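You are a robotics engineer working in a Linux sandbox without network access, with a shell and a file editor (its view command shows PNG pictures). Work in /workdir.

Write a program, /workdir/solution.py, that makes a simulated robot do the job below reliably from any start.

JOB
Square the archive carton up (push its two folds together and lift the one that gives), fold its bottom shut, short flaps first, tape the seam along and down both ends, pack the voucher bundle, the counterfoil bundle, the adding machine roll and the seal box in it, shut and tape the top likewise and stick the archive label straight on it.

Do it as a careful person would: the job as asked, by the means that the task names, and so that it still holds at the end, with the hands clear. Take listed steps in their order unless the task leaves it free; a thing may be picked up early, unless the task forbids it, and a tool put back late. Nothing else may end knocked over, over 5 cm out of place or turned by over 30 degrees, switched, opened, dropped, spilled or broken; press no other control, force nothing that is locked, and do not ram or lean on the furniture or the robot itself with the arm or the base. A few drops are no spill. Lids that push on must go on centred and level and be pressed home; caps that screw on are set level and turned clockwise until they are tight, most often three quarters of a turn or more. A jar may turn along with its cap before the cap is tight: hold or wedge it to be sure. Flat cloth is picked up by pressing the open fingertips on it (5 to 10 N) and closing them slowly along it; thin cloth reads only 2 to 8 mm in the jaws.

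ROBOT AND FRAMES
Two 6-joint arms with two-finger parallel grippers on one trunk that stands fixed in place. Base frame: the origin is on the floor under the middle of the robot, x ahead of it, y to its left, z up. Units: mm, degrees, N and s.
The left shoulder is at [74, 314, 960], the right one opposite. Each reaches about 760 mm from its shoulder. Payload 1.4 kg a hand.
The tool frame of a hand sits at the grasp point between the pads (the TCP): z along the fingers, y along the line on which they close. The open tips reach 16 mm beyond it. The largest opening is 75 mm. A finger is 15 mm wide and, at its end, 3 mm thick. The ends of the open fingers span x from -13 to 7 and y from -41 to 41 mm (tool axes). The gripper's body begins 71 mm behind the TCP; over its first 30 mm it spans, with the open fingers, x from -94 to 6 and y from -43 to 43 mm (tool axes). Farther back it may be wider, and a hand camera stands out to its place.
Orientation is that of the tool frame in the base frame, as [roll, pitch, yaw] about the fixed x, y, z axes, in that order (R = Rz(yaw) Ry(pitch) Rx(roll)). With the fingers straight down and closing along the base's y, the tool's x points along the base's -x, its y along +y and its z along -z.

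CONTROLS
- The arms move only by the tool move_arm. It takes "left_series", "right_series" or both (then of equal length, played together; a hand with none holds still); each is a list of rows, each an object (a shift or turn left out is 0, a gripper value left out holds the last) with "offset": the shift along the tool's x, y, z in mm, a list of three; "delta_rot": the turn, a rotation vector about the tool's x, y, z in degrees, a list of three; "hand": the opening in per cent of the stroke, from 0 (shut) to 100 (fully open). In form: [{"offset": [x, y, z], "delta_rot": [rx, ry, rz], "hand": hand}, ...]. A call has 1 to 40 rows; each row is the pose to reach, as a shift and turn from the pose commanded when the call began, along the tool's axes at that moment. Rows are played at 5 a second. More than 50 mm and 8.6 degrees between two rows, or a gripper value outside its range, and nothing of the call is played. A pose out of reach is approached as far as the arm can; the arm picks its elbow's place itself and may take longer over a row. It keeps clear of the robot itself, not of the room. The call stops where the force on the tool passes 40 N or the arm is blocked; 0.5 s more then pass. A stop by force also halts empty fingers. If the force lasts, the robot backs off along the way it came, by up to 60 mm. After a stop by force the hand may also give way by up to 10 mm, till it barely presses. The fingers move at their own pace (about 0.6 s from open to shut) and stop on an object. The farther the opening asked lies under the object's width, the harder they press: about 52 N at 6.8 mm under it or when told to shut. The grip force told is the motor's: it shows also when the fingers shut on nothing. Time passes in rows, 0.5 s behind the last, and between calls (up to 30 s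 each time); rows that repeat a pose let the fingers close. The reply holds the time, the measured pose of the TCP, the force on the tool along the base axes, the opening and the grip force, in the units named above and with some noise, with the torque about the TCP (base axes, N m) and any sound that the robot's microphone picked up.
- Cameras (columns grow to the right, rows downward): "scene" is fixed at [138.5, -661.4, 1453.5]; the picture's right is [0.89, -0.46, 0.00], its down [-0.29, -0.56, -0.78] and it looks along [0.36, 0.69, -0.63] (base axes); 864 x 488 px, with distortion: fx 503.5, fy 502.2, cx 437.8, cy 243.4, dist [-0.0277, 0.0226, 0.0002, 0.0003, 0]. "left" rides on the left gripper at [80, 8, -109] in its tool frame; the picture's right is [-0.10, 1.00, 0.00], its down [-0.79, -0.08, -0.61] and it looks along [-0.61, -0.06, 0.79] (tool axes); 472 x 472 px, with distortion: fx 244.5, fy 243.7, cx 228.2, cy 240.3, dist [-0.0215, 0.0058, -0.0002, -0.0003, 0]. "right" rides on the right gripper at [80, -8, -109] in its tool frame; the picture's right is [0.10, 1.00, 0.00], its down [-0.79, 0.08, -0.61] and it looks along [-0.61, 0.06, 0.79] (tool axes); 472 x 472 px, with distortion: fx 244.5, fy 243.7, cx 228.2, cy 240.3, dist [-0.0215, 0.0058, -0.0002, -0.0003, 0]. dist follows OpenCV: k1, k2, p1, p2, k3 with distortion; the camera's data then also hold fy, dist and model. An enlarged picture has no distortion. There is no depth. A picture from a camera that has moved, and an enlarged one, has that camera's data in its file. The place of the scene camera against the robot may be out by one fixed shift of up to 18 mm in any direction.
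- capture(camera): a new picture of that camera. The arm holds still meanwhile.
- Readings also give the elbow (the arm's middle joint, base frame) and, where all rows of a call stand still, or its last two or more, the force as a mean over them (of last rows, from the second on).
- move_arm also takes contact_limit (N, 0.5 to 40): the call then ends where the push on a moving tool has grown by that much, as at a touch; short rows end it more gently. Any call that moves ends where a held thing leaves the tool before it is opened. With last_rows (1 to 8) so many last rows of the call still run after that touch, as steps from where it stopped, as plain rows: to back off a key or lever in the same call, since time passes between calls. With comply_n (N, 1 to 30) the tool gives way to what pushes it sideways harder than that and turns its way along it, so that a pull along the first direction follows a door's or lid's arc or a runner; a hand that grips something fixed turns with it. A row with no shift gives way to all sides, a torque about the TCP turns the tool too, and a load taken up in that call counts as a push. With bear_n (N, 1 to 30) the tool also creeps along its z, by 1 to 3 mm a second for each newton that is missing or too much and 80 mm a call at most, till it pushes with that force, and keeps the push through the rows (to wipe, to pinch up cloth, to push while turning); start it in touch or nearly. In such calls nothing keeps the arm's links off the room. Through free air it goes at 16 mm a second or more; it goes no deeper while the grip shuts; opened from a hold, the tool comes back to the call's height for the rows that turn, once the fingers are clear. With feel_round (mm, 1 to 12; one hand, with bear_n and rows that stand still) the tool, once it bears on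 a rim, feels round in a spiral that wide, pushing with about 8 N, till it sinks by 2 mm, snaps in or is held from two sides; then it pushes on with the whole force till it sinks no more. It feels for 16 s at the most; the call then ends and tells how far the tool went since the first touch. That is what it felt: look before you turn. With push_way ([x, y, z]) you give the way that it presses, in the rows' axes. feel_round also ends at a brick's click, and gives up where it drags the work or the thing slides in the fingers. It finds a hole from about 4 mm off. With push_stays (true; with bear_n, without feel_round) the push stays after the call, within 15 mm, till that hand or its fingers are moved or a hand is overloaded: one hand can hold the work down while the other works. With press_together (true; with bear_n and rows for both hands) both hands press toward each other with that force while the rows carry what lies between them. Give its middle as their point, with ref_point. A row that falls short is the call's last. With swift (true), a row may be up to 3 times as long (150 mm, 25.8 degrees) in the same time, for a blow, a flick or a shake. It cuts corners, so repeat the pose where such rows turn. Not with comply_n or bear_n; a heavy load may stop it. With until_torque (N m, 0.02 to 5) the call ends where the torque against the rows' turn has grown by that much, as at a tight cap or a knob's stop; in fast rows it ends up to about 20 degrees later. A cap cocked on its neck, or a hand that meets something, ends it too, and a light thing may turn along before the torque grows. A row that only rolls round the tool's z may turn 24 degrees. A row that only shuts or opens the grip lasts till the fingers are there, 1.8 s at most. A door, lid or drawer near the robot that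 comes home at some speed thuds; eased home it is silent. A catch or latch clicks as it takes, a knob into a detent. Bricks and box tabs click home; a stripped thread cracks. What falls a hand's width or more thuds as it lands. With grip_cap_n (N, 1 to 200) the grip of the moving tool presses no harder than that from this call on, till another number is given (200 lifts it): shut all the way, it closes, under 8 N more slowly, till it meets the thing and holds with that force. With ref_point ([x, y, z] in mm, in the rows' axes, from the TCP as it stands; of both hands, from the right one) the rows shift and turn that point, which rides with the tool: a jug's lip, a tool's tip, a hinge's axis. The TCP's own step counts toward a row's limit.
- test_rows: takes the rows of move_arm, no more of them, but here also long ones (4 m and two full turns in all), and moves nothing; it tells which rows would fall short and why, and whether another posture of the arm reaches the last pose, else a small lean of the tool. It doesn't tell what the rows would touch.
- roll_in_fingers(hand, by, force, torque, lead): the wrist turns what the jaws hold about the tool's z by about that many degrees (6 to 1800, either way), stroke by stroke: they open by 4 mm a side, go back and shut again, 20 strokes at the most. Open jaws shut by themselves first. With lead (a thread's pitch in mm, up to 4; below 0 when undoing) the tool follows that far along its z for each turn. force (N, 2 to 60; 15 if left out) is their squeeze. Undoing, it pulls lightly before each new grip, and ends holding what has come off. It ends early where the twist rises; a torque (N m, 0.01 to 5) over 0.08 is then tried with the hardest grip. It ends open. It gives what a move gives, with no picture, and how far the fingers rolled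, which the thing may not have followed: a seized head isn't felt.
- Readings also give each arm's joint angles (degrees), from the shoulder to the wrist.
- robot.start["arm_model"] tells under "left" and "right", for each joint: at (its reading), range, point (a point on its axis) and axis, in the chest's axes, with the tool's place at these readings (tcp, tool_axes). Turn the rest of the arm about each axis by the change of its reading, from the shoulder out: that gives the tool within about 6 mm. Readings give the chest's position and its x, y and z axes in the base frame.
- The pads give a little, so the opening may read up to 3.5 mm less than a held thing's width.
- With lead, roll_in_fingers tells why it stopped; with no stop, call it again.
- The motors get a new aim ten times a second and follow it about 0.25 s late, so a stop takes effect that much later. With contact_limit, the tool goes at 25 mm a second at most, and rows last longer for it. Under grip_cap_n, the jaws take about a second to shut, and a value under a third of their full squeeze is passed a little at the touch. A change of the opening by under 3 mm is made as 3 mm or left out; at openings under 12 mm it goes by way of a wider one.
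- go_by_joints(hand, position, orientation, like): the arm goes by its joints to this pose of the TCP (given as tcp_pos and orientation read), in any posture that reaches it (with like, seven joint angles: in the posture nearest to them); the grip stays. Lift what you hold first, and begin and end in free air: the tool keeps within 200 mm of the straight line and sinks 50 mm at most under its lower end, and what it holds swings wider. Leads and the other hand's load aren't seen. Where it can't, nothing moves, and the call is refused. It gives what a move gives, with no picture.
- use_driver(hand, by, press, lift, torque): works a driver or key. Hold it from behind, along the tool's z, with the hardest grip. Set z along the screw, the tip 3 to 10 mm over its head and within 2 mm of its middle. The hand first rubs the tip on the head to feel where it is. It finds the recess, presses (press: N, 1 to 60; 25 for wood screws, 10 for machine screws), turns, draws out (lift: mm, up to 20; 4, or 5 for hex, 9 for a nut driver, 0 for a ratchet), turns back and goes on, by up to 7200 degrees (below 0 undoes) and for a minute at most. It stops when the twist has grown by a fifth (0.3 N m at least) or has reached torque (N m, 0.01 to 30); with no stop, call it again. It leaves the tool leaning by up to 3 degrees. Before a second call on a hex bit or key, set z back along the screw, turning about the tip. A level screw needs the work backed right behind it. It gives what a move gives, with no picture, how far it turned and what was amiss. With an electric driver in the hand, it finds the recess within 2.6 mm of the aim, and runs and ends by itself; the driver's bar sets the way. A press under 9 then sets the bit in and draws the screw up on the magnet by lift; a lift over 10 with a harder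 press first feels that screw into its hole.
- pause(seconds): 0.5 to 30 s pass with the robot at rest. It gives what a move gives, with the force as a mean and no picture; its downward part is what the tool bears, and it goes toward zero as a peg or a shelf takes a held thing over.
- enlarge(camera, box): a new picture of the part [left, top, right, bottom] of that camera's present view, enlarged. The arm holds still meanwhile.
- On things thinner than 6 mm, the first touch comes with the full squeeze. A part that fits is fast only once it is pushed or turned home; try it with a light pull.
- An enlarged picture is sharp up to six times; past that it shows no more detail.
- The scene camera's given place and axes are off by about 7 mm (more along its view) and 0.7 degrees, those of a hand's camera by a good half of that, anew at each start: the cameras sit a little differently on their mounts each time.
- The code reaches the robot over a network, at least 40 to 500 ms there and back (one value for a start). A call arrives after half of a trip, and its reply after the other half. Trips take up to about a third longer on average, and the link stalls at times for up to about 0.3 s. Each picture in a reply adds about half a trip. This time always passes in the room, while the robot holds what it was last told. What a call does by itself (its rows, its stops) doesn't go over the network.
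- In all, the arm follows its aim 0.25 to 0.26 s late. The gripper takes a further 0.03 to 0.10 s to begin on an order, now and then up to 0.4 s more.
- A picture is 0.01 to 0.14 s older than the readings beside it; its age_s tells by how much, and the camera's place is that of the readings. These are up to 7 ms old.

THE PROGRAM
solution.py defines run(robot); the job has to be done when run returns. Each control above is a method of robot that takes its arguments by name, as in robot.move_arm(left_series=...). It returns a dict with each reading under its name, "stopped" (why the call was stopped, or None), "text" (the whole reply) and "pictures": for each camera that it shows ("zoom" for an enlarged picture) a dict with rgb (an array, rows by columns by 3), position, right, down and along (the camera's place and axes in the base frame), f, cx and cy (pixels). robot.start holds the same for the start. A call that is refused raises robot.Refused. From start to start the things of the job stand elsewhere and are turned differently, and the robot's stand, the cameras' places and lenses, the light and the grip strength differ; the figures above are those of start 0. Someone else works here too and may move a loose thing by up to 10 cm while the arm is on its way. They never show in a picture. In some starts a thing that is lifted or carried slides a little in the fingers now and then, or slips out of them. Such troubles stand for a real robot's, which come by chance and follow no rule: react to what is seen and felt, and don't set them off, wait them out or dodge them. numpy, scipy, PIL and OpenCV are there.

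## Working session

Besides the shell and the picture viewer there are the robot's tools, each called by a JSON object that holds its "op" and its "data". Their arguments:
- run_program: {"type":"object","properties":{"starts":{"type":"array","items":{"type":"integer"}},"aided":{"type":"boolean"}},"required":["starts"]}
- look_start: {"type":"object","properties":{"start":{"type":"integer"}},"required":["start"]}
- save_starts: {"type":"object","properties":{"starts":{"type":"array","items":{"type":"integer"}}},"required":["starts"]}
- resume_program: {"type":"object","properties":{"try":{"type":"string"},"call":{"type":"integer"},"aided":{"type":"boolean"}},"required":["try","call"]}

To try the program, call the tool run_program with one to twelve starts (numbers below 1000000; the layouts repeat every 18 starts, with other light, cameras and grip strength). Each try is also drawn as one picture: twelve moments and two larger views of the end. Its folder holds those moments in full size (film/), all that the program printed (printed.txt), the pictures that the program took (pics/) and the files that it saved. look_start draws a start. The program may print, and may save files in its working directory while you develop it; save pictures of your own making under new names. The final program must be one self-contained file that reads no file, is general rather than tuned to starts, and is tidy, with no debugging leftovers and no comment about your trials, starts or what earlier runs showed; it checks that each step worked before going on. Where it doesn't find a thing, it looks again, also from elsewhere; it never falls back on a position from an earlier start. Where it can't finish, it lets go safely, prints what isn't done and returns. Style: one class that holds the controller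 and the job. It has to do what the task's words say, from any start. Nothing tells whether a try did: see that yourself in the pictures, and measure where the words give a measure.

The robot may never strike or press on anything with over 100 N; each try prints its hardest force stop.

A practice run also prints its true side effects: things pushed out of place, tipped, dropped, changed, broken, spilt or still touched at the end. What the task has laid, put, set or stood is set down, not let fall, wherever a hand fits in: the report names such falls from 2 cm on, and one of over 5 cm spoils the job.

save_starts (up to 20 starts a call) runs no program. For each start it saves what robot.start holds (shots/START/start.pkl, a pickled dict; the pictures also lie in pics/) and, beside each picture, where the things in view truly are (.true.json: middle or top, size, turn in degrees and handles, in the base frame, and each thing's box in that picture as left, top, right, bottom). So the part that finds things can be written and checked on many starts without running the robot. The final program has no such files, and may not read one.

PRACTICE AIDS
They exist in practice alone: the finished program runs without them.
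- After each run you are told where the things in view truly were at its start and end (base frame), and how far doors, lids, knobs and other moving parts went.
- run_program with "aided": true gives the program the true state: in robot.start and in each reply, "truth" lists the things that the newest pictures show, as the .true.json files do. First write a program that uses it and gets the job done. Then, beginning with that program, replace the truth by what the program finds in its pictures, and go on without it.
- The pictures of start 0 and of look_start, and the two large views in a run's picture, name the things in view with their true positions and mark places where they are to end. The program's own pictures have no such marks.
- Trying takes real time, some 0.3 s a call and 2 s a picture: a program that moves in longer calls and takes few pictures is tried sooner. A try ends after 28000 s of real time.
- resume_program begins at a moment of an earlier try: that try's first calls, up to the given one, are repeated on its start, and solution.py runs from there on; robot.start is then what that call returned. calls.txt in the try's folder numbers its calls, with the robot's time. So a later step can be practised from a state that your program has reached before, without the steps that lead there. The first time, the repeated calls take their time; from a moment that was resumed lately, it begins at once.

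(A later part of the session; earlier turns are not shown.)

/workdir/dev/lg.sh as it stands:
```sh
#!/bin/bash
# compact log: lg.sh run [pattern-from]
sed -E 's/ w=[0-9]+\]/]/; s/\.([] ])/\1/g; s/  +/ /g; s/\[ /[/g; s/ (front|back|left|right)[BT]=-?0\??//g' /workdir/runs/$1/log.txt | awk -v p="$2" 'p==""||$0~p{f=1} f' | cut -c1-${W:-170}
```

```bash
cd /workdir; W=190 bash dev/lg.sh 095_start110 'MARK fold_top' | head -85
```

```text
[312 t=697] MARK fold_top
[313 t=704] travel approach 7s l p[465 125 909] q[16 24 96 39 56 -73] dq1 r p[457 -183 909] q[7 27 91 53 52 -76] dq0
[314 t=705] fold_short_flaps:1213 l p[464 96 908] lag[0 -4 -0] F[-3 2 -1] o0 d4 r p[459 -160 907] lag[-0 7 1] F[-3 -1 0] o0 d7
[314 t=705] carton [543.0, -29.0, 797.0] -91.0 90 314 backB=90? backT=1 backW=92 frontB=90? leftB=89 leftT=1 leftW=87 rightB=89 rightT=4 rightW=87
[315 t=707] fold:1207 l p[459 78 904] lag[5 -5 1] F[-0 6 1] o0 d21 r p[460 -137 907] lag[-2 4 -2] F[1 -4 2] o0 d20
[315 t=707] carton [543.0, -29.0, 797.0] -91.0 90 315 backB=90? backT=1 backW=92 frontB=90? leftB=89 leftT=17 leftW=87 rightB=89 rightT=24 rightW=87
[316 t=708] fold:1207 l p[460 55 888] lag[4 -3 6] F[-1 3 3] o0 d21 r p[459 -114 889] lag[0 3 4] F[-1 -5 2] o0 d19
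[316 t=708] carton [543.0, -29.0, 797.0] -91.0 90 316 backB=90? backW=92 frontB=90? leftB=89 leftT=48 leftW=87 rightB=89 rightT=52 rightW=87
[317 t=710] fold:1207 l p[459 44 870] lag[3 -8 5] F[-1 4 6] o0 d24 r p[458 -104 867] lag[2 8 6] F[3 -1 4] o0 d19
[317 t=710] carton [543.0, -29.0, 797.0] -91.0 90 317 backB=90? backW=92 frontB=90? leftB=89 leftT=77 leftW=87 rightB=89 rightT=80 rightW=87
[318 t=712] fold:1207 l p[458 35 846] lag[4 -6 9] F[1 -1 3] o0 d27 r p[455 -98 844] lag[5 8 9] F[-0 1 3] o0 d19
[318 t=712] carton [543.0, -29.0, 797.0] -91.0 90 318 backB=90? backW=92 frontB=90? leftB=89 leftT=106 leftW=87 rightB=89 rightT=105 rightW=87
[319 t=713] fold:1207 r p[458 -97 823] lag[2 4 2] F[-2 0 2] o0 d17
[319 t=713] carton [543.0, -29.0, 797.0] -91.0 90 319 backB=90 backW=92 frontB=90 leftB=89 leftT=106 leftW=87 rightB=89 rightT=123 rightW=87
[320 t=715] fold:1207 r p[457 -108 809] lag[3 4 0] F[-0 2 3] o0 d17
[320 t=715] carton [543.0, -29.0, 797.0] -91.0 90 320 backB=90 backW=92 frontB=90 leftB=89 leftT=106 leftW=87 rightB=89 rightT=140 rightW=87
[321 t=718] fold:1207 r p[458 -122 801] lag[1 4 -1] F[-0 2 1] o0 d18
[321 t=718] carton [543.0, -29.0, 797.0] -91.0 90 321 backB=90 backW=92? frontB=90 leftB=89 leftT=107 leftW=87 rightB=89 rightT=156 rightW=87
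[322 t=722] fold_short_flaps:1217 r p[457 -153 937] lag[1 -1 3] F[4 0 1] o0 d3
[322 t=722] carton [543.0, -29.0, 797.0] -91.0 90 322 backB=90 backW=92 frontB=90 leftB=89 leftT=107 leftW=87 rightB=89? rightT=88 rightW=87?
[323 t=724] fold_short:1271 l p[465 36 844] lag[-3 -7 11] F[0 -1 3] o0 d17
[323 t=724] carton [543.0, -29.0, 797.0] -91.0 90 323 backB=90 backW=92 frontB=90 leftB=89 leftT=109 leftW=87 rightB=89? rightT=88 rightW=87?
[324 t=727] travel approach 3s r p[568 -42 934] q[21 33 91 5 55 -65] dq0
[325 t=728] plough:1235 r p[560 -40 917] lag[-3 0 -8] F[0 0 0] o0 d9
[325 t=728] carton [543.0, -29.0, 797.0] -91.0 90 325 backB=90 backW=92 frontB=90 leftB=89 leftT=109 leftW=87 rightB=89? rightT=88 rightW=87?
[326 t=730] plough:1238 r p[542 -40 914] lag[-5 1 -8] F[4 -2 7] o0 d65
[326 t=730] carton [543.0, -29.0, 797.0] -91.0 90 326 backB=90 backW=92 frontB=90 frontT=12 leftB=89 leftT=109 leftW=87 rightB=89? rightT=88 rightW=87?
[327 t=731] plough:1238 r p[525 -40 909] lag[-9 1 -12] F[2 -2 9] o0 d76
[327 t=731] carton [543.0, -29.0, 797.0] -91.0 90 327 backB=90 backW=92 frontB=90 frontT=26 leftB=89 leftT=109 leftW=87 rightB=89? rightT=88 rightW=87?
[328 t=733] plough:1238 r p[515 -40 903] lag[-16 1 -22] F[2 -3 8] o0 d83
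[328 t=733] carton [543.0, -29.0, 797.0] -91.0 90 328 backB=90 backW=92 frontB=90 frontT=35 leftB=89 leftT=109 leftW=87 rightB=89? rightT=88 rightW=87?
[328 t=733] TROUBLE RuntimeError: a long flap does not give [('fold_short', 1272), ('plough', 1241)]
[329 t=735] let_go:1010 l p[467 31 849] lag[-4 5 -6] F[0 -1 2] o0 d9
[329 t=735] carton [543.0, -29.0, 797.0] -91.0 90 329 backB=90 backW=92 frontB=90 frontT=47 leftB=89 leftT=102 leftW=87 rightB=89? rightT=88 rightW=87?
[330 t=737] let_go:1014 l p[453 51 929] lag[1 -2 4] F[0 0 -0] o0 d4
[330 t=737] carton [543.0, -29.0, 797.0] -91.0 90 330 backB=90? backW=92 frontB=90 frontT=53 leftB=89? leftT=88 leftW=87 rightB=89 rightT=88 rightW=87
[331 t=739] let_go:1010 r p[507 -38 897] lag[-10 -1 -11] F[0 -1 2] o0 d15
[331 t=739] carton [543.0, -29.0, 797.0] -91.0 90 331 backB=90? backW=92 frontB=90 frontT=45 leftB=89? leftT=88 leftW=87 rightB=89 rightT=88 rightW=87
[332 t=741] let_go:1014 r p[485 -60 968] lag[-1 -0 3] F[2 1 0] o0 d4
[332 t=741] carton [543.0, -29.0, 797.0] -91.0 90 332 backB=90 backW=92 frontB=90? frontT=26 leftB=89 leftT=88 leftW=87 rightB=89? rightT=88 rightW=87
[333 t=744] travel attempt 2s l p[386 114 1001] q[20 -5 115 28 61 -31] dq0 r p[386 -175 1002] q[9 -5 113 38 52 -40] dq0
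[336 t=744] score 0.38 0 from guess [1.9 0.5]
[336 t=744] FOUND carton 0 [464.6 -32.3 797.3] -1.3 err [-2.4 -4.6] -0.3 age 0
[336 t=744] carton [543.0, -29.0, 797.0] -91.0 90 336 backB=90? backW=92 frontB=90? frontT=26 leftB=89 leftT=88 leftW=87 rightB=89 rightT=88 rightW=87
[337 t=756] travel approach 12s l p[351 -30 935] q[31 23 105 20 49 42] dq1 r p[564 -43 931] q[21 33 91 5 54 -66] dq1
[338 t=757] plough:1235 l p[361 -33 922] lag[2 -0 -9] F[-1 2 2] o0 d10 r p[557 -42 913] lag[0 0 -4] F[2 0 2] o0 d4
[338 t=757] carton [543.0, -29.0, 797.0] -91.0 90 338 backB=90 backT=2 backW=92 frontB=90 frontT=26 leftB=89? leftT=88 leftW=87 rightB=89? rightT=88 rightW=87
[339 t=758] plough:1238 l p[386 -33 915] lag[-4 -1 -5] F[-4 2 6] o0 d29 r p[523 -43 878] lag[14 3 27] F[3 0 5] o0 d25
[339 t=758] carton [543.0, -29.0, 797.0] -91.0 90 339 backB=90? backT=20 backW=92 frontB=90 frontT=47 leftB=89? leftT=88 leftW=87 rightB=89 rightT=88 rightW=87
[340 t=760] plough:1238 l p[409 -33 901] lag[-6 -1 0] F[-3 0 4] o0 d27 r p[508 -44 875] lag[9 4 22] F[2 -1 1] o0 d38
[340 t=760] carton [543.0, -29.0, 797.0] -91.0 90 340 backB=90 backT=41 backW=92 frontB=90 frontT=57 leftB=89? leftT=88 leftW=87? rightB=89 rightT=88 rightW=87
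[341 t=762] plough:1238 l p[422 -33 886] lag[-2 -2 0] F[-6 3 5] o0 d26 r p[501 -45 875] lag[-2 5 6] F[5 0 3] o0 d52
[341 t=762] carton [543.0, -29.0, 797.0] -91.0 90 341 backB=90 backT=56 backW=92 frontB=90 frontT=60 leftB=89? leftT=88 leftW=87? rightB=89 rightT=88 rightW=87
[342 t=764] plough:1238 l p[427 -32 877] lag[4 4 -6] F[-3 -0 6] o0 d38 r p[499 -46 873] lag[-8 -0 -5] F[5 1 4] o0 d64
[342 t=764] carton [543.0, -29.0, 797.0] -91.0 90 342 backB=90 backT=67 backW=92 frontB=90 frontT=63 leftB=89? leftT=89 leftW=87? rightB=89 rightT=89 rightW=87
[343 t=765] plough:1238 l p[429 -32 869] lag[9 8 -7] F[-5 -1 8] o0 d49 r p[496 -49 869] lag[-11 -2 -10] F[3 2 5] o0 d77
[343 t=765] carton [543.0, -29.0, 797.0] -91.0 90 343 backB=90 backT=76 backW=92 frontB=90 frontT=67 leftB=89? leftT=89 leftW=87? rightB=89 rightT=89 rightW=87
[344 t=767] STOP move_arm stopped in row 2 (right hand): the arm was blocked (hand on something outside); the commanded pose is now the measured one
[344 t=767] l p [430.2 -36.8 876.9] lag [0 0 0] 0.0 F [0.1 -1.1 2.3] op 0.0
[344 t=767] r p [501.6 -47.5 876.6] lag [0 0 0] 0.0 F [1.4 0.4 0.6] op 0.0
[344 t=767] plough:1238 l p[430 -37 877] lag[0 0 0] F[0 -1 2] o0 d0 r p[502 -47 877] lag[0 0 0] F[1 0 1] o0 d0
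[344 t=767] carton [544.0, -30.0, 797.0] -91.0 90 344 backB=90 backT=69 backW=92 frontB=90 frontT=64 leftB=89? leftT=89 leftW=87? rightB=89 rightT=89 rightW=87
[344 t=767] TROUBLE RuntimeError: stopped in row 2 (right hand): the arm was blocked (hand on something outside); the commanded pose is now the measured one [('fold_long_flaps', 1245), ('plo
[345 t=768] let_go:1010 l p[430 -37 877] lag[-0 -0 0] F[-1 0 3] o0 d0
[345 t=768] carton [544.0, -30.0, 797.0] -91.0 90 345 backB=90 backT=69 backW=92 frontB=90 frontT=64 leftB=89? leftT=89 leftW=87? rightB=89 rightT=89 rightW=87
[346 t=770] let_go:1014 l p[424 -9 934] lag[-1 -4 20] F[-0 -0 -1] o0 d20
[346 t=770] carton [544.0, -30.0, 797.0] -91.0 90 346 backB=90 backT=63 backW=92 frontB=90 frontT=64 leftB=89? leftT=89 leftW=87? rightB=89 rightT=89 rightW=87
[347 t=772] let_go:1010 r p[502 -48 876] lag[-0 1 0] F[-0 1 2] o0 d1
[347 t=772] carton [544.0, -30.0, 797.0] -91.0 90 347 backB=90 backT=63 backW=92 frontB=90 frontT=64 leftB=89? leftT=89 leftW=87? rightB=89 rightT=89 rightW=87
[348 t=774] let_go:1014 r p[474 -74 934] lag[4 3 16] F[-0 -1 -0] o0 d17
[348 t=774] carton [543.0, -30.0, 797.0] -91.0 90 348 backB=90 backT=44 backW=92 frontB=90? frontT=38 leftB=89? leftT=88 leftW=87 rightB=89 rightT=88 rightW=87
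[351 t=780] travel attempt 6s l p[387 112 1000] q[21 -4 115 28 61 -31] dq0 r p[388 -177 1002] q[8 -4 113 39 52 -40] dq0
[354 t=780] score 0.39 0 from guess [1.4 0 ]
[354 t=780] FOUND carton 0 [465.4 -33.4 797.3] -1.3 err [-1.6 -4.7] -0.3 age 0
[354 t=780] carton [543.0, -30.0, 797.0] -91.0 90 354 backB=90? backT=44 backW=92 frontB=90? frontT=38 leftB=89 leftT=88 leftW=87 rightB=89 rightT=88 rightW=87
[355 t=792] travel approach 12s l p[356 -33 936] q[31 24 104 20 49 42] dq0 r p[566 -44 932] q[21 33 91 6 54 -65] dq1
[356 t=793] plough:1235 l p[363 -35 914] lag[1 1 -1] F[-1 0 1] o0 d1 r p[557 -45 912] lag[1 2 -3] F[0 0 1] o0 d4
[356 t=793] carton [543.0, -30.0, 797.0] -91.0 90 356 backB=90 backT=44 backW=92 frontB=90 frontT=38 leftB=89? leftT=88 leftW=87 rightB=89? rightT=88 rightW=87
[357 t=795] plough:1238 l p[389 -27 891] lag[-6 -8 20] F[-3 1 -0] o0 d6 r p[516 -47 873] lag[23 5 33] F[4 0 0] o0 d15
[357 t=795] carton [541.0, -32.0, 797.0] -92.0 90 357 backB=90 backT=44 backW=92 frontB=90 frontT=53 leftB=89? leftT=88 leftW=87? rightB=89 rightT=88 rightW=87
[358 t=797] plough:1238 l p[408 -27 883] lag[-4 -8 19] F[-4 1 2] o0 d10 r p[508 -48 873] lag[10 6 24] F[3 0 1] o0 d36
[358 t=797] carton [541.0, -33.0, 797.0] -92.0 90 358 backB=90 backT=55 backW=92 frontB=90 frontT=57 leftB=89? leftT=88 leftW=87? rightB=89 rightT=88 rightW=87
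[359 t=798] plough:1238 l p[423 -31 878] lag[-1 -5 8] F[0 -2 2] o0 d19 r p[502 -47 872] lag[-2 6 9] F[3 -1 5] o0 d50
[359 t=798] carton [541.0, -33.0, 797.0] -92.0 90 359 backB=90 backT=68 backW=92 frontB=90 frontT=61 leftB=89? leftT=88 leftW=87 rightB=89? rightT=89 rightW=87
[360 t=800] plough:1238 l p[425 -30 871] lag[7 1 1] F[-4 -0 4] o0 d32 r p[499 -50 871] lag[-8 2 -3] F[4 0 4] o0 d61
```

```bash
cd /workdir; W=165 bash dev/lg.sh 095_start112 'MARK pack' | grep -v -E "^\[[0-9]+ t=[0-9]+\] +carton" | sed -n '22,125p'
```

```text
[296 t=551] score 0.54 0 from guess [2.1 0.6]
[296 t=551] FOUND counterfoil bundle 0 [645.9 365.2 762 ] -90.6 err [4.9 -4.8] -0.6 age 0
[297 t=553] travel hover 2s
[298 t=556] travel approach 4s l p[637 362 833] q[-6 55 62 30 88 -7] dq1
[299 t=558] draw_nearer:1323 l p[638 363 800] lag[0 2 -2] F[-5 -0 1] o0 d3
[300 t=559] draw_nearer:1324 l p[638 363 800] lag[0 3 -2] F[1 0 5] o0 d32
[301 t=561] draw_nearer:1325 l p[618 363 800] lag[-7 3 -3] F[2 -1 4] o0 d50
[302 t=562] draw_nearer:1326 l p[618 363 801] lag[-6 3 -3] F[2 -0 0] o0 d7 r p[347 -379 956] lag[-1 -1 -2] F[-0 1 -0] o0 d2
[303 t=564] draw_nearer:1327 l p[611 363 832] lag[1 2 6] F[0 0 -1] o0 d6
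[304 t=567] travel hover 4s l p[615 357 850] q[-1 65 36 70 91 -94] dq0
[306 t=567] score 0.54 0 from guess [0.4 0.6]
[306 t=567] FOUND counterfoil bundle 0 [627.5 365.2 762 ] -90.0 err [4.5 -3.8] 0.0 age 0
[307 t=569] travel hover 2s
[308 t=570] grasp:1293 l p[619 356 830] lag[-0 -1 -1] F[-6 0 -0] o64 d1
[309 t=571] grasp:1296 l p[621 354 817] lag[0 1 -1] F[-0 -1 -1] o64 d2
[310 t=572] grasp:1296 l p[629 356 791] lag[-2 -1 -7] F[0 0 1] o64 d9
[311 t=574] grasp:1296 l p[631 357 791] lag[-5 -2 -7] F[2 0 2] o64 d16
[313 t=577] take_good:1350 l p[612 356 838] lag[3 -1 10] F[-0 0 -2] o46 d9
[314 t=580] travel attempt 4s r p[413 -157 999] q[11 -0 110 35 54 -38] dq0
[316 t=580] score 0.37 0 from guess [11.3 0.3]
[316 t=580] FOUND carton 0 [486.5 -3 797.3] 0.5 err [1.5 0.3] -0.5 age 0
[317 t=586] travel stow 6s l p[465 1 970] q[40 50 35 80 89 -53] dq0 r p[349 -381 954] q[-15 10 99 65 90 -1] dq1
[318 t=588] stow:1368 l p[470 3 942] lag[-1 -1 -2] F[-0 -1 0] o46 d3
[319 t=590] stow:1368 l p[467 10 814] lag[-4 -8 -19] F[2 -3 5] o46 d20
[319 t=590] TROUBLE RuntimeError: the counterfoil bundle does not go down [('pack_good', 78), ('pack_good', 1379), ('stow', 1370)]
[320 t=591] let_go:1010 l p[468 13 813] lag[-1 -3 0] F[-2 3 -1] o46 d3
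[321 t=593] let_go:1014 l p[458 16 898] lag[-1 -2 5] F[-2 2 -2] o46 d7
[321 t=593] MARK counterfoil bundle
[322 t=596] travel attempt 3s r p[412 -147 1000] q[13 -0 110 34 56 -36] dq1
[324 t=596] score 0.37 0 from guess [1.1 0 ]
[324 t=596] FOUND carton 0 [485.8 -2.3 797.3] 0.5 err [1.8 -0.3] 0.5 age 0
[325 t=602] travel stow 5s l p[469 2 969] q[39 52 33 81 89 -54] dq2 r p[344 -380 954] q[-15 9 101 65 90 -0] dq1
[326 t=603] stow:1368 l p[467 3 940] lag[2 -0 -1] F[-2 2 -2] o46 d4
[327 t=606] stow:1368 l p[466 3 808] lag[-4 -0 -14] F[-2 0 1] o46 d11
[328 t=607] stow:1368 l p[463 -1 784] lag[-2 3 -4] F[-4 4 3] o44 d13
[330 t=610] stow:1373 l p[470 -0 926] lag[-2 3 14] F[-2 1 -1] o53 d3
[330 t=610] MARK adding machine roll
[331 t=619] travel hover 9s l p[549 409 863] q[-17 63 36 81 92 72] dq1
[333 t=619] score 0.63 0 from guess [0.8 0 ]
[333 t=619] FOUND adding machine roll 0 [548.6 410.1 762 ] 0.0 err [6.6 -1.9] 0.0 age 0
[334 t=621] travel hover 2s
[335 t=622] grasp:1293 l p[548 409 844] lag[0 1 -2] F[-4 -1 0] o73 d2
[336 t=623] grasp:1296 l p[548 411 832] lag[0 -1 -3] F[-1 0 -0] o73 d4
[337 t=624] grasp:1296 l p[549 411 798] lag[-1 -1 -1] F[1 -0 -0] o73 d5
[338 t=626] grasp:1296 l p[548 411 795] lag[0 -0 2] F[2 1 -0] o73 d3
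[340 t=629] take_good:1350 l p[549 411 857] lag[-0 -1 5] F[4 2 -1] o52 d5
[341 t=633] travel attempt 3s r p[411 -148 999] q[13 -1 110 34 56 -36] dq0
[343 t=633] score 0.36 0 from guess [12 2.4]
[343 t=633] FOUND carton 0 [481.4 7.9 797.3] -1.9 err [2.3 0.9] 1.1 age 0
[345 t=644] travel stow 12s l p[501 21 989] q[38 50 34 77 98 -58] dq0 r p[347 -379 953] q[-15 10 100 65 90 -0] dq0
[346 t=646] stow:1368 l p[501 19 958] lag[-0 1 -3] F[3 -4 1] o52 d2
[347 t=648] stow:1368 l p[509 17 838] lag[2 2 -0] F[-2 1 -0] o52 d3
[348 t=649] stow:1368 l p[512 19 823] lag[1 -0 1] F[2 -1 -1] o52 d3
[350 t=652] stow:1373 l p[499 20 947] lag[2 -1 8] F[4 -2 1] o61 d3
[350 t=652] MARK seal box
[351 t=656] travel hover 5s l p[542 319 855] q[-2 63 38 76 92 -2] dq3
[353 t=656] score 0.37 0 from guess [16.1 4.4]
[353 t=656] FOUND seal box 0 [561.1 313.6 762 ] -2.7 err [10.1 1.6] -11.7 age 0
[354 t=659] travel hover 3s l p[553 312 854] q[-1 64 35 76 92 -5] dq1
[356 t=659] score 0.36 0 from guess [1.9 0.8]
[356 t=659] FOUND seal box 0 [561.4 311.7 762 ] -1.9 err [10.4 -0.3] -10.9 age 0
[357 t=662] travel hover 2s l p[552 311 851] q[-1 63 37 74 92 -4] dq2
[358 t=663] grasp:1293 l p[557 311 837] lag[-1 1 -3] F[4 1 0] o61 d4
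[359 t=664] grasp:1296 l p[557 310 821] lag[0 2 -0] F[0 -1 0] o61 d4
[360 t=665] grasp:1296 l p[559 312 789] lag[2 -0 0] F[-6 -1 0] o61 d4
[361 t=666] grasp:1296 l p[560 313 788] lag[1 -1 1] F[-2 -0 0] o61 d3
[362 t=669] TROUBLE RuntimeError: the fingers missed the seal box [('pack_good', 78), ('pack_good', 1378), ('take_good', 1347)]
[363 t=670] let_go:1010 l p[561 313 788] lag[-0 -0 -0] F[-1 0 1] o29 d4
[365 t=673] let_go:1014 l p[548 313 873] lag[0 -0 5] F[-4 0 -0] o41 d3
[365 t=673] MARK seal box
[366 t=674] travel hover 1s l p[554 311 859] q[-1 63 36 75 92 -4] dq1
[368 t=674] score 0.37 0 from guess [4.5 0.4]
[368 t=674] FOUND seal box 0 [561 316.1 762 ] -1.5 err [10 -0.9] -9.5 age 0
[369 t=677] travel hover 2s
[370 t=678] grasp:1293 l p[556 314 835] lag[-0 2 -1] F[-3 -1 -0] o60 d2
[371 t=679] grasp:1296 l p[559 315 827] lag[-2 1 -6] F[1 1 0] o60 d8
[372 t=680] grasp:1296 l p[560 317 786] lag[0 -1 3] F[-1 -1 0] o60 d4
[373 t=681] grasp:1296 l p[558 317 783] lag[3 -1 6] F[0 -0 0] o60 d2
[374 t=684] TROUBLE RuntimeError: the fingers missed the seal box [('pack_good', 78), ('pack_good', 1378), ('take_good', 1347)]
[375 t=685] let_go:1010 l p[558 317 785] lag[0 1 -1] F[-1 -0 2] o29 d5
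[377 t=688] let_go:1014 l p[544 317 866] lag[0 0 7] F[3 0 -1] o41 d4
[377 t=688] MARK seal box
[378 t=689] travel hover 1s l p[554 316 853] q[-1 64 35 75 92 -4] dq0
[380 t=689] score 0.36 0 from guess [4.1 0.8]
[380 t=689] FOUND seal box 0 [561.5 320.2 762 ] -0.7 err [10.5 0.2] -9.7 age 0
[381 t=692] travel hover 3s
[382 t=693] grasp:1293 l p[556 321 835] lag[-0 -1 -1] F[-0 -1 -0] o60 d1
[383 t=694] grasp:1296 l p[557 319 822] lag[1 1 -1] F[0 0 1] o60 d2
[384 t=695] grasp:1296 l p[562 320 790] lag[-2 -0 -1] F[-4 -1 0] o60 d3
[385 t=696] grasp:1296 l p[561 320 788] lag[-0 -0 1] F[4 1 0] o60 d2
[386 t=699] TROUBLE RuntimeError: the fingers missed the seal box [('pack_good', 78), ('pack_good', 1378), ('take_good', 1347)]
[387 t=700] let_go:1010 l p[560 319 786] lag[0 2 0] F[5 0 3] o29 d3
[389 t=703] let_go:1014 l p[545 318 867] lag[2 2 7] F[-4 -0 -1] o41 d4
[389 t=703] MARK seal box
[390 t=704] travel hover 1s l p[555 320 858] q[-2 64 35 75 92 -4] dq0
[392 t=704] score 0.37 0 from guess [6.6 3.2]
[392 t=704] FOUND seal box 0 [556.6 324.8 762 ] -3.9 err [6.6 0.8] -12.9 age 0
[393 t=707] travel hover 2s l p[551 324 853] q[-2 65 34 76 92 -7] dq1
[394 t=708] grasp:1293 l p[553 325 837] lag[-0 -0 -3] F[-4 -1 0] o60 d3
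[395 t=709] grasp:1296 l p[553 323 823] lag[1 1 -2] F[0 0 0] o60 d4
[396 t=710] grasp:1296 l p[556 323 789] lag[0 2 -0] F[4 -0 0] o60 d5
[397 t=711] grasp:1296 l p[557 326 787] lag[-1 -1 2] F[5 0 -0] o60 d3
[398 t=714] FAIL Traceback (most recent call last):
 File "/workdir/dev/wrap.py", line 84, in go
```

```bash
cd /workdir; W=165 bash dev/lg.sh 095_start112 'MARK turn_over' | grep -v -E "^\[[0-9]+ t=[0-9]+\] +carton" | grep -E "FOUND|TROUBLE|STOP|heard|stow|upend|tumble|MARK" | head -40; echo; grep -E "FOUND|TROUBLE|STOP|MARK" runs/095_start112/log.txt | cut -c1-150 | head -32; echo ======; W=165 bash dev/lg.sh 095_start132 'MARK turn_over' | grep -v -E "^\[[0-9]+ t=[0-9]+\] +carton" | grep -E "FOUND|TROUBLE|STOP|heard|stow:|upend|MARK" | head -60
```

```text
[253 t=456] MARK turn_over
[255 t=464] tumble:1138 l p[438 116 883] lag[-2 -3 -1] F[0 3 2] o46 d3 r p[432 -145 882] lag[-4 4 1] F[-1 -2 2] o0 d6
[256 t=465] tumble:1139 l p[436 113 884] lag[-0 -0 -2] F[1 10 -1] o46 d37 r p[431 -143 883] lag[-4 2 -1] F[-1 -11 1] o0 d38
[257 t=471] tumble:1141 l p[510 108 900] lag[1 2 -8] F[-4 8 2] o46 d32 r p[504 -146 894] lag[-5 4 -2] F[0 -10 0] o0 d46
[258 t=472] tumble:1143 l p[512 112 886] lag[-0 -2 -0] F[-3 -1 0] o46 d2 r p[507 -149 890] lag[-7 7 -4] F[-1 -1 1] o0 d11
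[259 t=473] tumble:1144 l p[512 128 890] lag[-0 2 3] F[-2 -2 0] o46 d3 r p[498 -161 892] lag[1 -1 2] F[1 1 -2] o0 d3
[263 t=476] FOUND carton 0 [499.6 -19.7 827 ] -1.2 err [3.6 -5.7] -0.2 age 0
[265 t=488] upend:1116 l p[392 -18 907] lag[3 1 -0] F[-1 2 1] o34 d3
[267 t=492] upend:1119 l p[499 -12 961] lag[3 -1 5] F[-3 0 -2] o2 d7
[268 t=496] upend:1120 l p[562 -13 907] lag[1 -0 -7] F[4 -1 4] o2 d7
[270 t=499] upend:1122 l p[561 18 980] lag[-1 4 1] F[-3 2 -1] o22 d4
[274 t=502] FOUND carton 0 [487.7 -14.2 797.3] 0.2 err [2.7 -4.9] -0.8 age 0
[274 t=502] MARK pack
[274 t=502] MARK voucher bundle
[277 t=514] FOUND voucher bundle 0 [450.1 369.2 762 ] -89.8 err [6.1 -0.8] -0.8 age 0
[287 t=528] FOUND carton 0 [486.9 -8.2 797.3] 0.9 err [1.9 1.1] -0.1 age 0
[288 t=538] travel stow 10s l p[501 -6 974] q[41 50 39 69 99 -55] dq4 r p[347 -379 955] q[-15 10 100 65 90 -0] dq0
[289 t=540] stow:1368 l p[508 -9 946] lag[-3 0 -0] F[-5 3 -2] o50 d6
[290 t=542] stow:1368 l p[517 -12 806] lag[1 3 -5] F[-4 4 0] o50 d4
[291 t=544] stow:1368 l p[522 -10 787] lag[-2 1 -1] F[-3 3 -1] o50 d2
[293 t=547] stow:1373 l p[511 -8 941] lag[-5 -0 5] F[-3 4 -1] o59 d3
[293 t=547] MARK counterfoil bundle
[296 t=551] FOUND counterfoil bundle 0 [645.9 365.2 762 ] -90.6 err [4.9 -4.8] -0.6 age 0
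[306 t=567] FOUND counterfoil bundle 0 [627.5 365.2 762 ] -90.0 err [4.5 -3.8] 0.0 age 0
[316 t=580] FOUND carton 0 [486.5 -3 797.3] 0.5 err [1.5 0.3] -0.5 age 0
[317 t=586] travel stow 6s l p[465 1 970] q[40 50 35 80 89 -53] dq0 r p[349 -381 954] q[-15 10 99 65 90 -1] dq1
[318 t=588] stow:1368 l p[470 3 942] lag[-1 -1 -2] F[-0 -1 0] o46 d3
[319 t=590] stow:1368 l p[467 10 814] lag[-4 -8 -19] F[2 -3 5] o46 d20
[319 t=590] TROUBLE RuntimeError: the counterfoil bundle does not go down [('pack_good', 78), ('pack_good', 1379), ('stow', 1370)]
[321 t=593] MARK counterfoil bundle
[324 t=596] FOUND carton 0 [485.8 -2.3 797.3] 0.5 err [1.8 -0.3] 0.5 age 0
[325 t=602] travel stow 5s l p[469 2 969] q[39 52 33 81 89 -54] dq2 r p[344 -380 954] q[-15 9 101 65 90 -0] dq1
[326 t=603] stow:1368 l p[467 3 940] lag[2 -0 -1] F[-2 2 -2] o46 d4
[327 t=606] stow:1368 l p[466 3 808] lag[-4 -0 -14] F[-2 0 1] o46 d11
[328 t=607] stow:1368 l p[463 -1 784] lag[-2 3 -4] F[-4 4 3] o44 d13
[330 t=610] stow:1373 l p[470 -0 926] lag[-2 3 14] F[-2 1 -1] o53 d3
[330 t=610] MARK adding machine roll
[333 t=619] FOUND adding machine roll 0 [548.6 410.1 762 ] 0.0 err [6.6 -1.9] 0.0 age 0
[343 t=633] FOUND carton 0 [481.4 7.9 797.3] -1.9 err [2.3 0.9] 1.1 age 0
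[345 t=644] travel stow 12s l p[501 21 989] q[38 50 34 77 98 -58] dq0 r p[347 -379 953] q[-15 10 100 65 90 -0] dq0

[0 t=0 w=0] MARK look_round
[30 t=42 w=94] FOUND label 0 [ 464.8 -252.9  840. ] -1.1 err [ 1.8 -2.9] -1.1 age 0
[30 t=42 w=106] FOUND gun 0 [ 610.8 -326.8  791. ] -90.9 err [ 1.8 -4.8] -0.9 age 0
[30 t=42 w=126] FOUND voucher bundle 0 [448.9 366.6 762. ] -90.9 err [ 5.9 -3.4] -0.9 age 0
[30 t=42 w=146] FOUND counterfoil bundle 0 [644.4 363.7 762. ] -90.0 err [ 3.4 -6.3] 0.0 age 0
[30 t=42 w=164] FOUND adding machine roll 0 [548.6 410.9 762. ] 0.0 err [ 6.6 -3.1] 0.0 age 0
[30 t=42 w=196] FOUND seal box 0 [547.3 321.9 762. ] 1.7 err [ 5.3 -4.1] 1.7 age 0
[30 t=42 w=210] FOUND carton 0 [531.3 137.2 750. ] -0.5 err [-0.  -2.8] -0.5 age 30
[30 t=42 w=210] MARK square_up
[34 t=75 w=237] FOUND carton 0 [529.8 137.6 750. ] -0.0 err [-0.2 -2.4] -0.0 age 0
[46 t=93 w=264] FOUND carton 0 [452.6 130.1 750. ] 1.1 err [ 1.4 -1.8] 1.1 age 0
[69 t=139 w=326] FOUND carton 1 [441.9 241.3 750. ] -2.0 err [-71.3  15. ] -0.0 age 0
[73 t=150 w=343] STOP move_arm stopped in row 8 (left hand): the force on the tool passed its limit at 52 N (the readings are from after the stop); th
[73 t=150 w=343] TROUBLE RuntimeError: stopped in row 8 (left hand): the force on the tool passed its limit at 52 N (the readings are from after the s
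[81 t=159 w=362] FOUND carton 1 [468.4 196.7 750. ] -8.6 err [ 4.1 12.4] -1.6 age 0
[93 t=177 w=387] FOUND carton 0 [446.6 119.3 750. ] 0.3 err [ 1.5 -1.7] -0.7 age 0
[105 t=193 w=410] FOUND carton 0 [446.6 125.3 750. ] -0.5 err [ 2.2 -1.7] -0.5 age 0
[128 t=239 w=485] FOUND carton 0 [446.7 145.2 827. ] -3.0 err [5.7 2.2] -1.0 age 0
[128 t=239 w=485] MARK stand_tube
[139 t=265 w=527] FOUND carton 0 [491.9 -12.7 871.3] -1.0 err [ 5.9 -4.4] -0.0 age 0
[139 t=265 w=527] MARK fold_bottom
[153 t=288 w=561] FOUND carton 0 [490.  -14.1 871.3] -1.6 err [ 4.  -6.8] -0.6 age 0
[167 t=311 w=601] FOUND carton 0 [492.8 -18.7 871.3] -3.0 err [ 6.8 -7.1] -1.0 age 0
[167 t=311 w=601] MARK tape_bottom
[177 t=332 w=630] FOUND carton 0 [490.7  -9.3 871.3] 59.5 err [ 6.8 -0.8] -1.5 age 0
[177 t=332 w=630] MARK take_gun
[180 t=338 w=637] FOUND gun 0 [ 611.1 -327.   791. ] -90.2 err [ 2.1 -5. ] -0.2 age 0
[243 t=437 w=827] FOUND carton 0 [489.8  -3.2 871.3] 60.9 err [ 5.2 -2.3] -1.1 age 0
[253 t=456 w=852] FOUND carton 0 [492.6 -15.8 871.3] -1.9 err [ 6.6 -7.4] -0.9 age 0
[253 t=456 w=852] MARK turn_over
[263 t=476 w=883] FOUND carton 0 [499.6 -19.7 827. ] -1.2 err [ 3.6 -5.7] -0.2 age 0
[274 t=502 w=922] FOUND carton 0 [487.7 -14.2 797.3] 0.2 err [ 2.7 -4.9] -0.8 age 0
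======
[193 t=355] MARK turn_over
[203 t=376] FOUND carton 0 [448 -29.3 827 ] -3.7 err [5 -2.3] -0.7 age 0
[205 t=386] upend:1116 l p[345 18 908] lag[1 -0 -1] F[-2 2 2] o34 d1
[207 t=391] upend:1119 l p[451 13 963] lag[3 -3 3] F[1 -2 0] o3 d5
[208 t=395] upend:1120 l p[511 9 903] lag[4 1 -3] F[-3 1 1] o3 d5
[210 t=398] upend:1122 l p[510 34 985] lag[1 1 4] F[3 -1 2] o22 d4
[214 t=401] FOUND carton 0 [438.5 -31.1 797.3] 0.7 err [5.5 -0.1] 0.7 age 0
[214 t=401] MARK pack
[214 t=401] MARK voucher bundle
[217 t=413] FOUND voucher bundle 0 [400.8 320.8 762 ] -90.0 err [7.8 0.8] 0.0 age 0
[227 t=427] FOUND carton 0 [434.9 -49.2 797.3] 0.2 err [1.9 -18.2] 0.2 age 0
[229 t=439] stow:1368 l p[452 -44 949] lag[1 1 -3] F[2 -2 -0] o50 d5
[230 t=441] stow:1368 l p[465 -46 801] lag[0 2 -1] F[-3 4 -2] o50 d5
[231 t=443] stow:1368 l p[468 -45 788] lag[-0 1 -2] F[2 -2 -0] o50 d4
[233 t=446] stow:1373 l p[456 -43 942] lag[-3 -0 4] F[2 -2 0] o59 d3
[233 t=446] MARK counterfoil bundle
[236 t=450] FOUND counterfoil bundle 0 [598.7 321.3 762 ] -90.9 err [7.7 1.3] -0.9 age 0
[246 t=464] FOUND carton 0 [435.3 -35.3 797.3] -0.2 err [2.3 -4.3] -0.2 age 0
[248 t=472] stow:1368 l p[416 -29 940] lag[0 1 -0] F[-1 1 -1] o45 d3
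[249 t=474] stow:1368 l p[413 -29 798] lag[-1 -1 -4] F[1 -1 0] o45 d2
[250 t=476] stow:1368 l p[412 -30 781] lag[-2 0 -1] F[4 -4 1] o44 d3
[252 t=479] stow:1373 l p[418 -31 931] lag[-0 1 9] F[2 -2 -1] o53 d4
[252 t=479] MARK adding machine roll
[255 t=487] FOUND adding machine roll 0 [499.5 362.9 762 ] 0.0 err [7.5 -1.1] 0.0 age 0
[265 t=501] FOUND carton 0 [434.9 -33.8 797.3] -0.0 err [2.9 -3.1] 1.0 age 0
[267 t=513] stow:1368 l p[454 -23 959] lag[1 -0 -3] F[-4 3 -3] o52 d2
[268 t=515] stow:1368 l p[464 -25 840] lag[-0 1 -2] F[2 -2 0] o52 d3
[269 t=517] stow:1368 l p[465 -24 823] lag[1 0 1] F[0 -0 1] o52 d3
[271 t=520] stow:1373 l p[455 -22 946] lag[-0 -1 10] F[4 -4 2] o61 d4
[271 t=520] MARK seal box
[274 t=524] FOUND seal box 0 [498.6 275.3 762 ] 0.0 err [6.6 -0.7] 0.0 age 0
[284 t=539] FOUND carton 0 [434.1 -36.1 797.3] -1.2 err [2.1 -5.4] -0.2 age 0
[286 t=546] stow:1368 l p[416 -25 945] lag[0 -1 0] F[1 0 0] o39 d3
[287 t=548] stow:1368 l p[412 -26 824] lag[-1 -1 -0] F[0 -1 -0] o39 d2
[288 t=550] stow:1368 l p[411 -26 808] lag[-1 -1 1] F[-3 3 -1] o39 d2
[290 t=552] stow:1373 l p[417 -28 942] lag[-0 1 4] F[2 -2 2] o48 d1
[294 t=556] FOUND carton 0 [436.4 -30.8 797.3] -0.0 err [4.4 -0.1] 1.0 age 0
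[294 t=556] MARK fold_top
[310 t=585] TROUBLE RuntimeError: a long flap does not give [('fold_short', 1272), ('plough', 1241)]
[318 t=594] FOUND carton 1 [432.7 -33 797.3] -1.5 err [4.6 -2.7] 0.5 age 0
[323 t=610] STOP move_arm stopped in row 4 (right hand): the arm was blocked (hand on something outside); the commanded pose is now the measured one
[323 t=610] TROUBLE RuntimeError: stopped in row 4 (right hand): the arm was blocked (hand on something outside); the commanded pose is now the measured one [('fold_
[333 t=620] FOUND carton 1 [439.6 -39.6 797.3] -0.2 err [3.6 -0.6] -0.2 age 0
[338 t=635] STOP move_arm stopped in row 4 (right hand): the arm was blocked (hand on something outside); the commanded pose is now the measured one
[338 t=635] TROUBLE RuntimeError: stopped in row 4 (right hand): the arm was blocked (hand on something outside); the commanded pose is now the measured one [('fold_
[348 t=646] FOUND carton 1 [443.4 -45.7 797.3] -0.7 err [4.4 0.3] -0.7 age 0
[353 t=662] STOP move_arm stopped in row 4 (right hand): the arm was blocked (hand on something outside); the commanded pose is now the measured one
[353 t=662] TROUBLE RuntimeError: stopped in row 4 (right hand): the arm was blocked (hand on something outside); the commanded pose is now the measured one [('fold_
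[363 t=672] FOUND carton 1 [444 -51.7 797.3] -0.5 err [5 -1] 0.5 age 0
[363 t=672] MARK END
```

```bash
cd /workdir
W=175 bash dev/lg.sh 095_start112 'MARK square_up' | sed -n '14,75p' | sed -E 's/carton \[([^]]*)\] (-?[0-9.]+) [0-9]+ [0-9]+.*(backW=[0-9]+).*/c \1 \2 \3/'
```

```text
[39 t=87] c 530.0, 140.0, 752.0 -90.0 backW=178
[40 t=88] slide_flat:1046 l p[442 191 779] lag[-5 2 -5] F[3 -0 5] o0 d47 r p[439 -71 779] lag[-2 -1 -2] F[1 0 4] o0 d42
[40 t=88] c 530.0, 140.0, 752.0 -90.0 backW=178
[41 t=90] slide_flat:1047 l p[443 193 779] lag[-6 -0 -5] F[-0 1 2] o0 d8 r p[441 -72 780] lag[-4 -1 -3] F[-2 -2 1] o0 d5
[41 t=90] c 530.0, 140.0, 752.0 -90.0 backW=178
[42 t=91] slide_flat:1048 l p[436 193 822] lag[1 0 2] F[-2 1 -0] o0 d2 r p[435 -72 824] lag[1 -0 3] F[1 1 -1] o0 d3
[42 t=91] c 530.0, 140.0, 752.0 -90.0 backW=178
[43 t=93] travel attempt 2s l p[347 239 962] q[-4 -12 128 41 48 -58] dq1 r p[346 -125 963] q[21 -12 130 22 60 -29] dq1
[46 t=93] score 0.58 0 from guess [11.6 1.1]
[46 t=93] FOUND carton 0 [452.6 130.1 750 ] 1.1 err [1.4 -1.8] 1.1 age 0
[46 t=93] c 530.0, 140.0, 752.0 -90.0 backW=178
[47 t=99] travel approach 6s l p[452 264 837] q[-6 40 89 48 62 -4] dq1 r p[457 -150 836] q[21 41 82 50 94 20] dq1
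[48 t=101] push_folds:1071 l p[453 262 769] lag[-2 -1 -6] F[-0 2 4] o0 d6 r p[459 -148 767] lag[-2 -2 -4] F[-1 -1 2] o0 d4
[48 t=101] c 530.0, 140.0, 752.0 -90.0 backW=178
[49 t=102] push_folds:1072 l p[453 261 769] lag[-1 -1 -6] F[-2 1 5] o0 d15 r p[459 -149 767] lag[-1 -1 -4] F[-1 0 2] o0 d7
[49 t=102] c 530.0, 140.0, 752.0 -90.0 backW=178
[50 t=104] push_folds:1073 l p[453 260 769] lag[-1 -17 -6] F[-2 6 10] o0 d20 r p[458 -145 767] lag[-1 12 -4] F[-1 -3 2] o0 d13
[50 t=104] c 530.0, 140.0, 752.0 -90.0 backW=178
[51 t=105] push_folds:1074 l p[454 255 769] lag[-2 -9 -6] F[-3 8 6] o0 d29 r p[457 -122 768] lag[0 -13 -5] F[2 -1 -0] o0 d16
[51 t=105] c 530.0, 140.0, 752.0 -90.0 backW=178
[52 t=108] push_folds:1075 r p[458 -120 800] lag[-1 -12 2] F[-2 -3 -1] o0 d17
[52 t=108] c 530.0, 140.0, 752.0 -90.0 backW=178
[53 t=109] push_folds:1077 l p[453 253 769] lag[-1 -7 -7] F[-1 18 8] o0 d61 r p[455 -116 802] lag[2 -16 0] F[-0 -11 -0] o0 d62
[53 t=109] c 530.0, 140.0, 752.0 -90.0 backW=178
[54 t=110] push_folds:1077 l p[453 251 770] lag[-1 -5 -7] F[-3 21 10] o0 d84 r p[455 -114 805] lag[2 -18 -3] F[4 -14 1] o0 d94
[54 t=110] c 530.0, 140.0, 752.0 -90.0 backW=177
[55 t=112] push_folds:1077 l p[454 249 770] lag[-3 -3 -8] F[0 25 10] o0 d106 r p[452 -110 809] lag[5 -23 -7] F[1 -20 4] o0 d123
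[55 t=112] c 530.0, 140.0, 752.0 -90.0 backW=162
[56 t=113] push_folds:1079 l p[454 252 769] lag[-2 -7 -7] F[-2 10 5] o0 d42 r p[451 -112 813] lag[6 -9 9] F[4 -11 1] o0 d69
[56 t=113] c 530.0, 140.0, 752.0 -90.0 backW=160
[57 t=114] push_folds:1079 l p[454 254 769] lag[-3 -8 -7] F[0 8 4] o0 d30 r p[450 -99 846] lag[5 -2 7] F[-2 -9 2] o0 d48
[57 t=114] c 530.0, 140.0, 752.0 -90.0 backW=146
[58 t=118] push_folds:1079 l p[454 253 769] lag[-2 -8 -6] F[0 7 6] o0 d23 r p[460 -48 899] lag[-3 -0 -1] F[-2 -8 7] o0 d50
[58 t=118] c 530.0, 140.0, 752.0 -90.0 backW=117
[59 t=120] push_folds:1079 l p[454 254 769] lag[-3 -8 -6] F[-1 5 3] o0 d18 r p[459 -14 911] lag[-3 11 -2] F[4 -4 16] o0 d76
[59 t=120] c 530.0, 140.0, 752.0 -90.0 backW=103
[60 t=122] push_folds:1081 l p[447 424 963] lag[1 1 2] F[3 1 0] o0 d2
[60 t=122] c 530.0, 140.0, 752.0 -90.0 backW=160
[61 t=123] push_folds:1083 r p[431 32 847] lag[24 -4 59] F[0 -2 1] o0 d2
[61 t=123] c 530.0, 140.0, 752.0 -90.0 backW=160
[62 t=124] push_folds:1083 r p[441 59 858] lag[14 7 36] F[3 4 -0] o0 d4
[62 t=124] c 530.0, 140.0, 752.0 -90.0 backW=160
[63 t=126] push_folds:1083 r p[442 95 836] lag[12 8 30] F[-1 -3 -0] o0 d4
[63 t=126] c 530.0, 140.0, 752.0 -90.0 backW=160
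[65 t=136] push_folds:1086 r p[456 -29 937] lag[0 1 1] F[3 4 0] o0 d2
[65 t=136] c 530.0, 140.0, 752.0 -90.0 backW=160
[66 t=139] travel attempt 3s l p[357 240 1033] q[-4 -11 111 57 48 -58] dq0 r p[358 -124 1033] q[21 -12 113 38 60 -30] dq0
[69 t=139] score 0.42 1 from guess [111.6 3.1]
[69 t=139] FOUND carton 1 [441.9 241.3 750 ] -2.0 err [-71.3 15 ] -0.0 age 0
[69 t=139] c 438.0, 229.0, 776.0 -92.0 backW=160
[70 t=145] travel approach 6s l p[438 304 824] q[-2 26 112 27 80 -33] dq1 r p[431 38 822] q[43 49 71 40 95 15] dq0
[71 t=147] slide_flat:1038 l p[439 303 816] lag[1 1 -42] F[-9 0 25] o0 d42 r p[433 41 785] lag[-2 -2 -7] F[-0 -1 3] o0 d8
[71 t=147] c 439.0, 228.0, 781.0 -93.0 backW=178
[72 t=148] slide_flat:1039 l p[439 303 813] lag[1 1 -39] F[-9 -0 30] o0 d51 r p[434 40 784] lag[-3 -1 -7] F[1 -1 7] o0 d33
[72 t=148] c 440.0, 228.0, 780.0 -93.0 backW=178
[73 t=150] STOP move_arm stopped in row 8 (left hand): the force on the tool passed its limit at 52 N (the readings are from after the stop); the commanded pose is now the mea
[73 t=150] l p [452.3 254.5 790.3] lag [0 0 0] 0.0 F [1 1.4 1.3] op 0.0
[73 t=150] r p [441.3 -5.8 784.5] lag [0 0 0] 0.0 F [-0.4 -0.1 0.2] op 0.0
[73 t=150] slide_flat:1041 l p[452 254 790] lag[0 0 0] F[1 1 1] o0 d0 r p[441 -6 785] lag[0 0 0] F[-0 -0 0] o0 d0
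[73 t=150] c 460.0, 185.0, 758.0 -97.0 backW=176
[73 t=150] TROUBLE RuntimeError: stopped in row 8 (left hand): the force on the tool passed its limit at 52 N (the readings are from after the stop); the commanded pose is now
[74 t=151] let_go:1010 r p[438 -8 781] lag[3 3 3] F[-2 -0 0] o0 d5
```

```bash
cd /workdir; W=175 bash dev/lg.sh 095_start123 'MARK stick_label' | grep -v -E "^\[[0-9]+ t=[0-9]+\] +carton" | head -28; for r in 093_start81 093_start85 093_start90 093_start96 093_start102 093_start69; do W=150 bash dev/lg.sh $r 'MARK stick_label' | grep -E "FOUND|take_label|HELD" | head -5; echo; done
```

```text
[430 t=830] MARK stick_label
[431 t=838] travel hover 8s l p[332 377 952] q[-15 10 100 65 90 -0] dq0 r p[338 -283 876] q[-10 -23 165 -8 83 76] dq1
[433 t=838] score 0.67 0 from guess [8 0.5]
[433 t=838] FOUND label 0 [425 -281.6 840 ] -0.2 err [-18 10.4] 0.8 age 0
[434 t=840] travel hover 2s r p[332 -282 877] q[-11 -26 166 -7 83 76] dq0
[435 t=842] take_label:1519 r p[364 -281 840] lag[3 -1 1] F[-0 -1 1] o22 d3
[436 t=844] take_label:1521 r p[379 -282 869] lag[-2 1 1] F[-1 -0 0] o22 d2
[438 t=848] take_label:1524 r p[383 -282 970] lag[-2 1 1] F[-0 1 -1] o0 d2
[439 t=852] travel take_label 3s l p[447 58 997] q[25 13 96 27 64 -24] dq1 r p[498 -69 958] q[10 46 65 48 32 15] dq1
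[441 t=854] travel take_label 2s l p[419 33 995] q[36 7 105 18 87 -1] dq0
[443 t=857] travel take_label 3s l p[479 67 996] q[20 26 75 47 50 -48] dq1
[444 t=857] TROUBLE RuntimeError: the label is not in the fingers [('take_label', 57), ('take_label', 1534)]
[445 t=861] travel hover 4s l p[335 377 952] q[-15 10 100 65 90 -0] dq0 r p[331 -280 877] q[-10 -26 166 -7 83 76] dq1
[447 t=861] score 0.68 0 from guess [0.5 0.9]
[447 t=861] FOUND label 0 [424.6 -282 840 ] 0.8 err [-18.4 10 ] 1.8 age 0
[448 t=863] travel hover 2s r p[331 -282 876] q[-11 -26 166 -7 82 75] dq1
[449 t=865] take_label:1519 r p[366 -283 840] lag[0 0 1] F[-0 0 3] o22 d1
[450 t=868] take_label:1521 r p[376 -282 869] lag[1 -0 1] F[-2 -0 -0] o22 d2
[452 t=872] take_label:1524 r p[380 -284 969] lag[1 1 2] F[0 0 -1] o0 d3
[453 t=875] travel take_label 3s l p[448 58 998] q[25 13 96 28 63 -25] dq1 r p[497 -69 958] q[10 45 66 47 32 16] dq0
[455 t=877] travel take_label 2s l p[420 32 995] q[36 7 105 18 87 -1] dq0
[457 t=880] travel take_label 3s l p[478 67 997] q[20 26 75 47 50 -48] dq0
[458 t=880] TROUBLE RuntimeError: the label is not in the fingers [('take_label', 57), ('take_label', 1534)]
[459 t=884] travel hover 4s l p[334 377 954] q[-15 10 100 65 90 -0] dq0 r p[331 -285 875] q[-13 -25 166 -8 81 74] dq1
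[461 t=884] score 0.67 0 from guess [0.5 0.5]
[461 t=884] FOUND label 0 [424.2 -282.4 840 ] 1.2 err [-18.8 9.6] 2.2 age 0
[462 t=886] travel hover 2s
[463 t=888] take_label:1519 r p[366 -284 839] lag[1 0 2] F[-1 0 1] o22 d2
[413 t=712] FOUND label 0 [403.7 -351.2 840 ] -0.0 err [-9.3 -1.2] 0.0 age 0
[415 t=716] take_label:1515 r p[345 -350 842] lag[1 -1 -1] F[-1 -0 1] o22
[416 t=718] take_label:1517 r p[352 -350 863] lag[4 -1 7] F[-2 -2 -2] o22
[418 t=722] take_label:1520 r p[362 -352 969] lag[-2 1 2] F[0 1 -1] o0
[420 t=726] HELD [-2.5 -10.7 64.7] [-0.8 -17.4 98.5]

[501 t=1025] FOUND label 0 [361.7 -471.8 840 ] -1.1 err [2.7 4.2] 0.9 age 0
[503 t=1030] take_label:1515 r p[305 -471 843] lag[-1 0 -3] F[-1 -0 1] o22
[504 t=1032] take_label:1517 r p[310 -469 864] lag[3 -2 5] F[-3 1 0] o22
[506 t=1036] take_label:1520 r p[318 -469 967] lag[-0 -2 4] F[0 -0 -0] o0
[508 t=1040] HELD [-6.1 -10.3 62.2] [0.8 -17.4 98.5]

[462 t=881] FOUND label 0 [412.6 -370.9 840 ] 1.1 err [9.6 -1.9] 1.1 age 0
[464 t=885] take_label:1515 r p[353 -372 844] lag[2 -0 -3] F[-3 0 2] o22
[465 t=887] take_label:1517 r p[360 -372 862] lag[4 0 8] F[-2 0 -1] o22
[467 t=891] take_label:1520 r p[370 -373 967] lag[-1 1 4] F[-0 1 -2] o0
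[469 t=895] HELD [-7.1 -10.3 62.2] [0 -17.4 98.5]

[436 t=890] FOUND label 0 [410.2 -297.6 840 ] -0.1 err [-2.8 2.4] -0.1 age 0
[438 t=894] take_label:1515 r p[351 -296 842] lag[2 -1 -1] F[-4 0 4] o22
[439 t=897] take_label:1517 r p[357 -297 864] lag[5 -0 6] F[1 0 -1] o22
[441 t=901] take_label:1520 r p[365 -297 970] lag[1 -1 1] F[-1 -0 -2] o0
[443 t=904] HELD [-5 -10.8 65 ] [-0.8 -17.4 98.5]

[403 t=740] FOUND label 0 [412 -399.5 840 ] -0.0 err [-1 0.5] 0.0 age 0
[405 t=744] take_label:1515 r p[352 -401 843] lag[2 1 -2] F[-2 1 1] o22
[406 t=746] take_label:1517 r p[359 -398 861] lag[5 -1 9] F[-2 0 0] o22
[408 t=750] take_label:1520 r p[370 -399 968] lag[-2 -0 2] F[-0 0 -1] o0
[410 t=755] HELD [-2.9 -10.8 65 ] [0 -17.4 98.5]

[441 t=841] FOUND label 0 [433.4 -286 840 ] -0.2 err [-9.6 6 ] 0.8 age 0
[443 t=845] take_label:1515 r p[373 -286 841] lag[2 0 -0] F[-0 0 1] o22
[444 t=847] take_label:1517 r p[381 -286 864] lag[5 -0 5] F[0 0 -1] o22
[446 t=851] take_label:1520 r p[390 -286 969] lag[-1 0 2] F[0 -0 -1] o0
[448 t=854] HELD [-5.3 -10.4 62.8] [0.8 -17.4 98.5]
```

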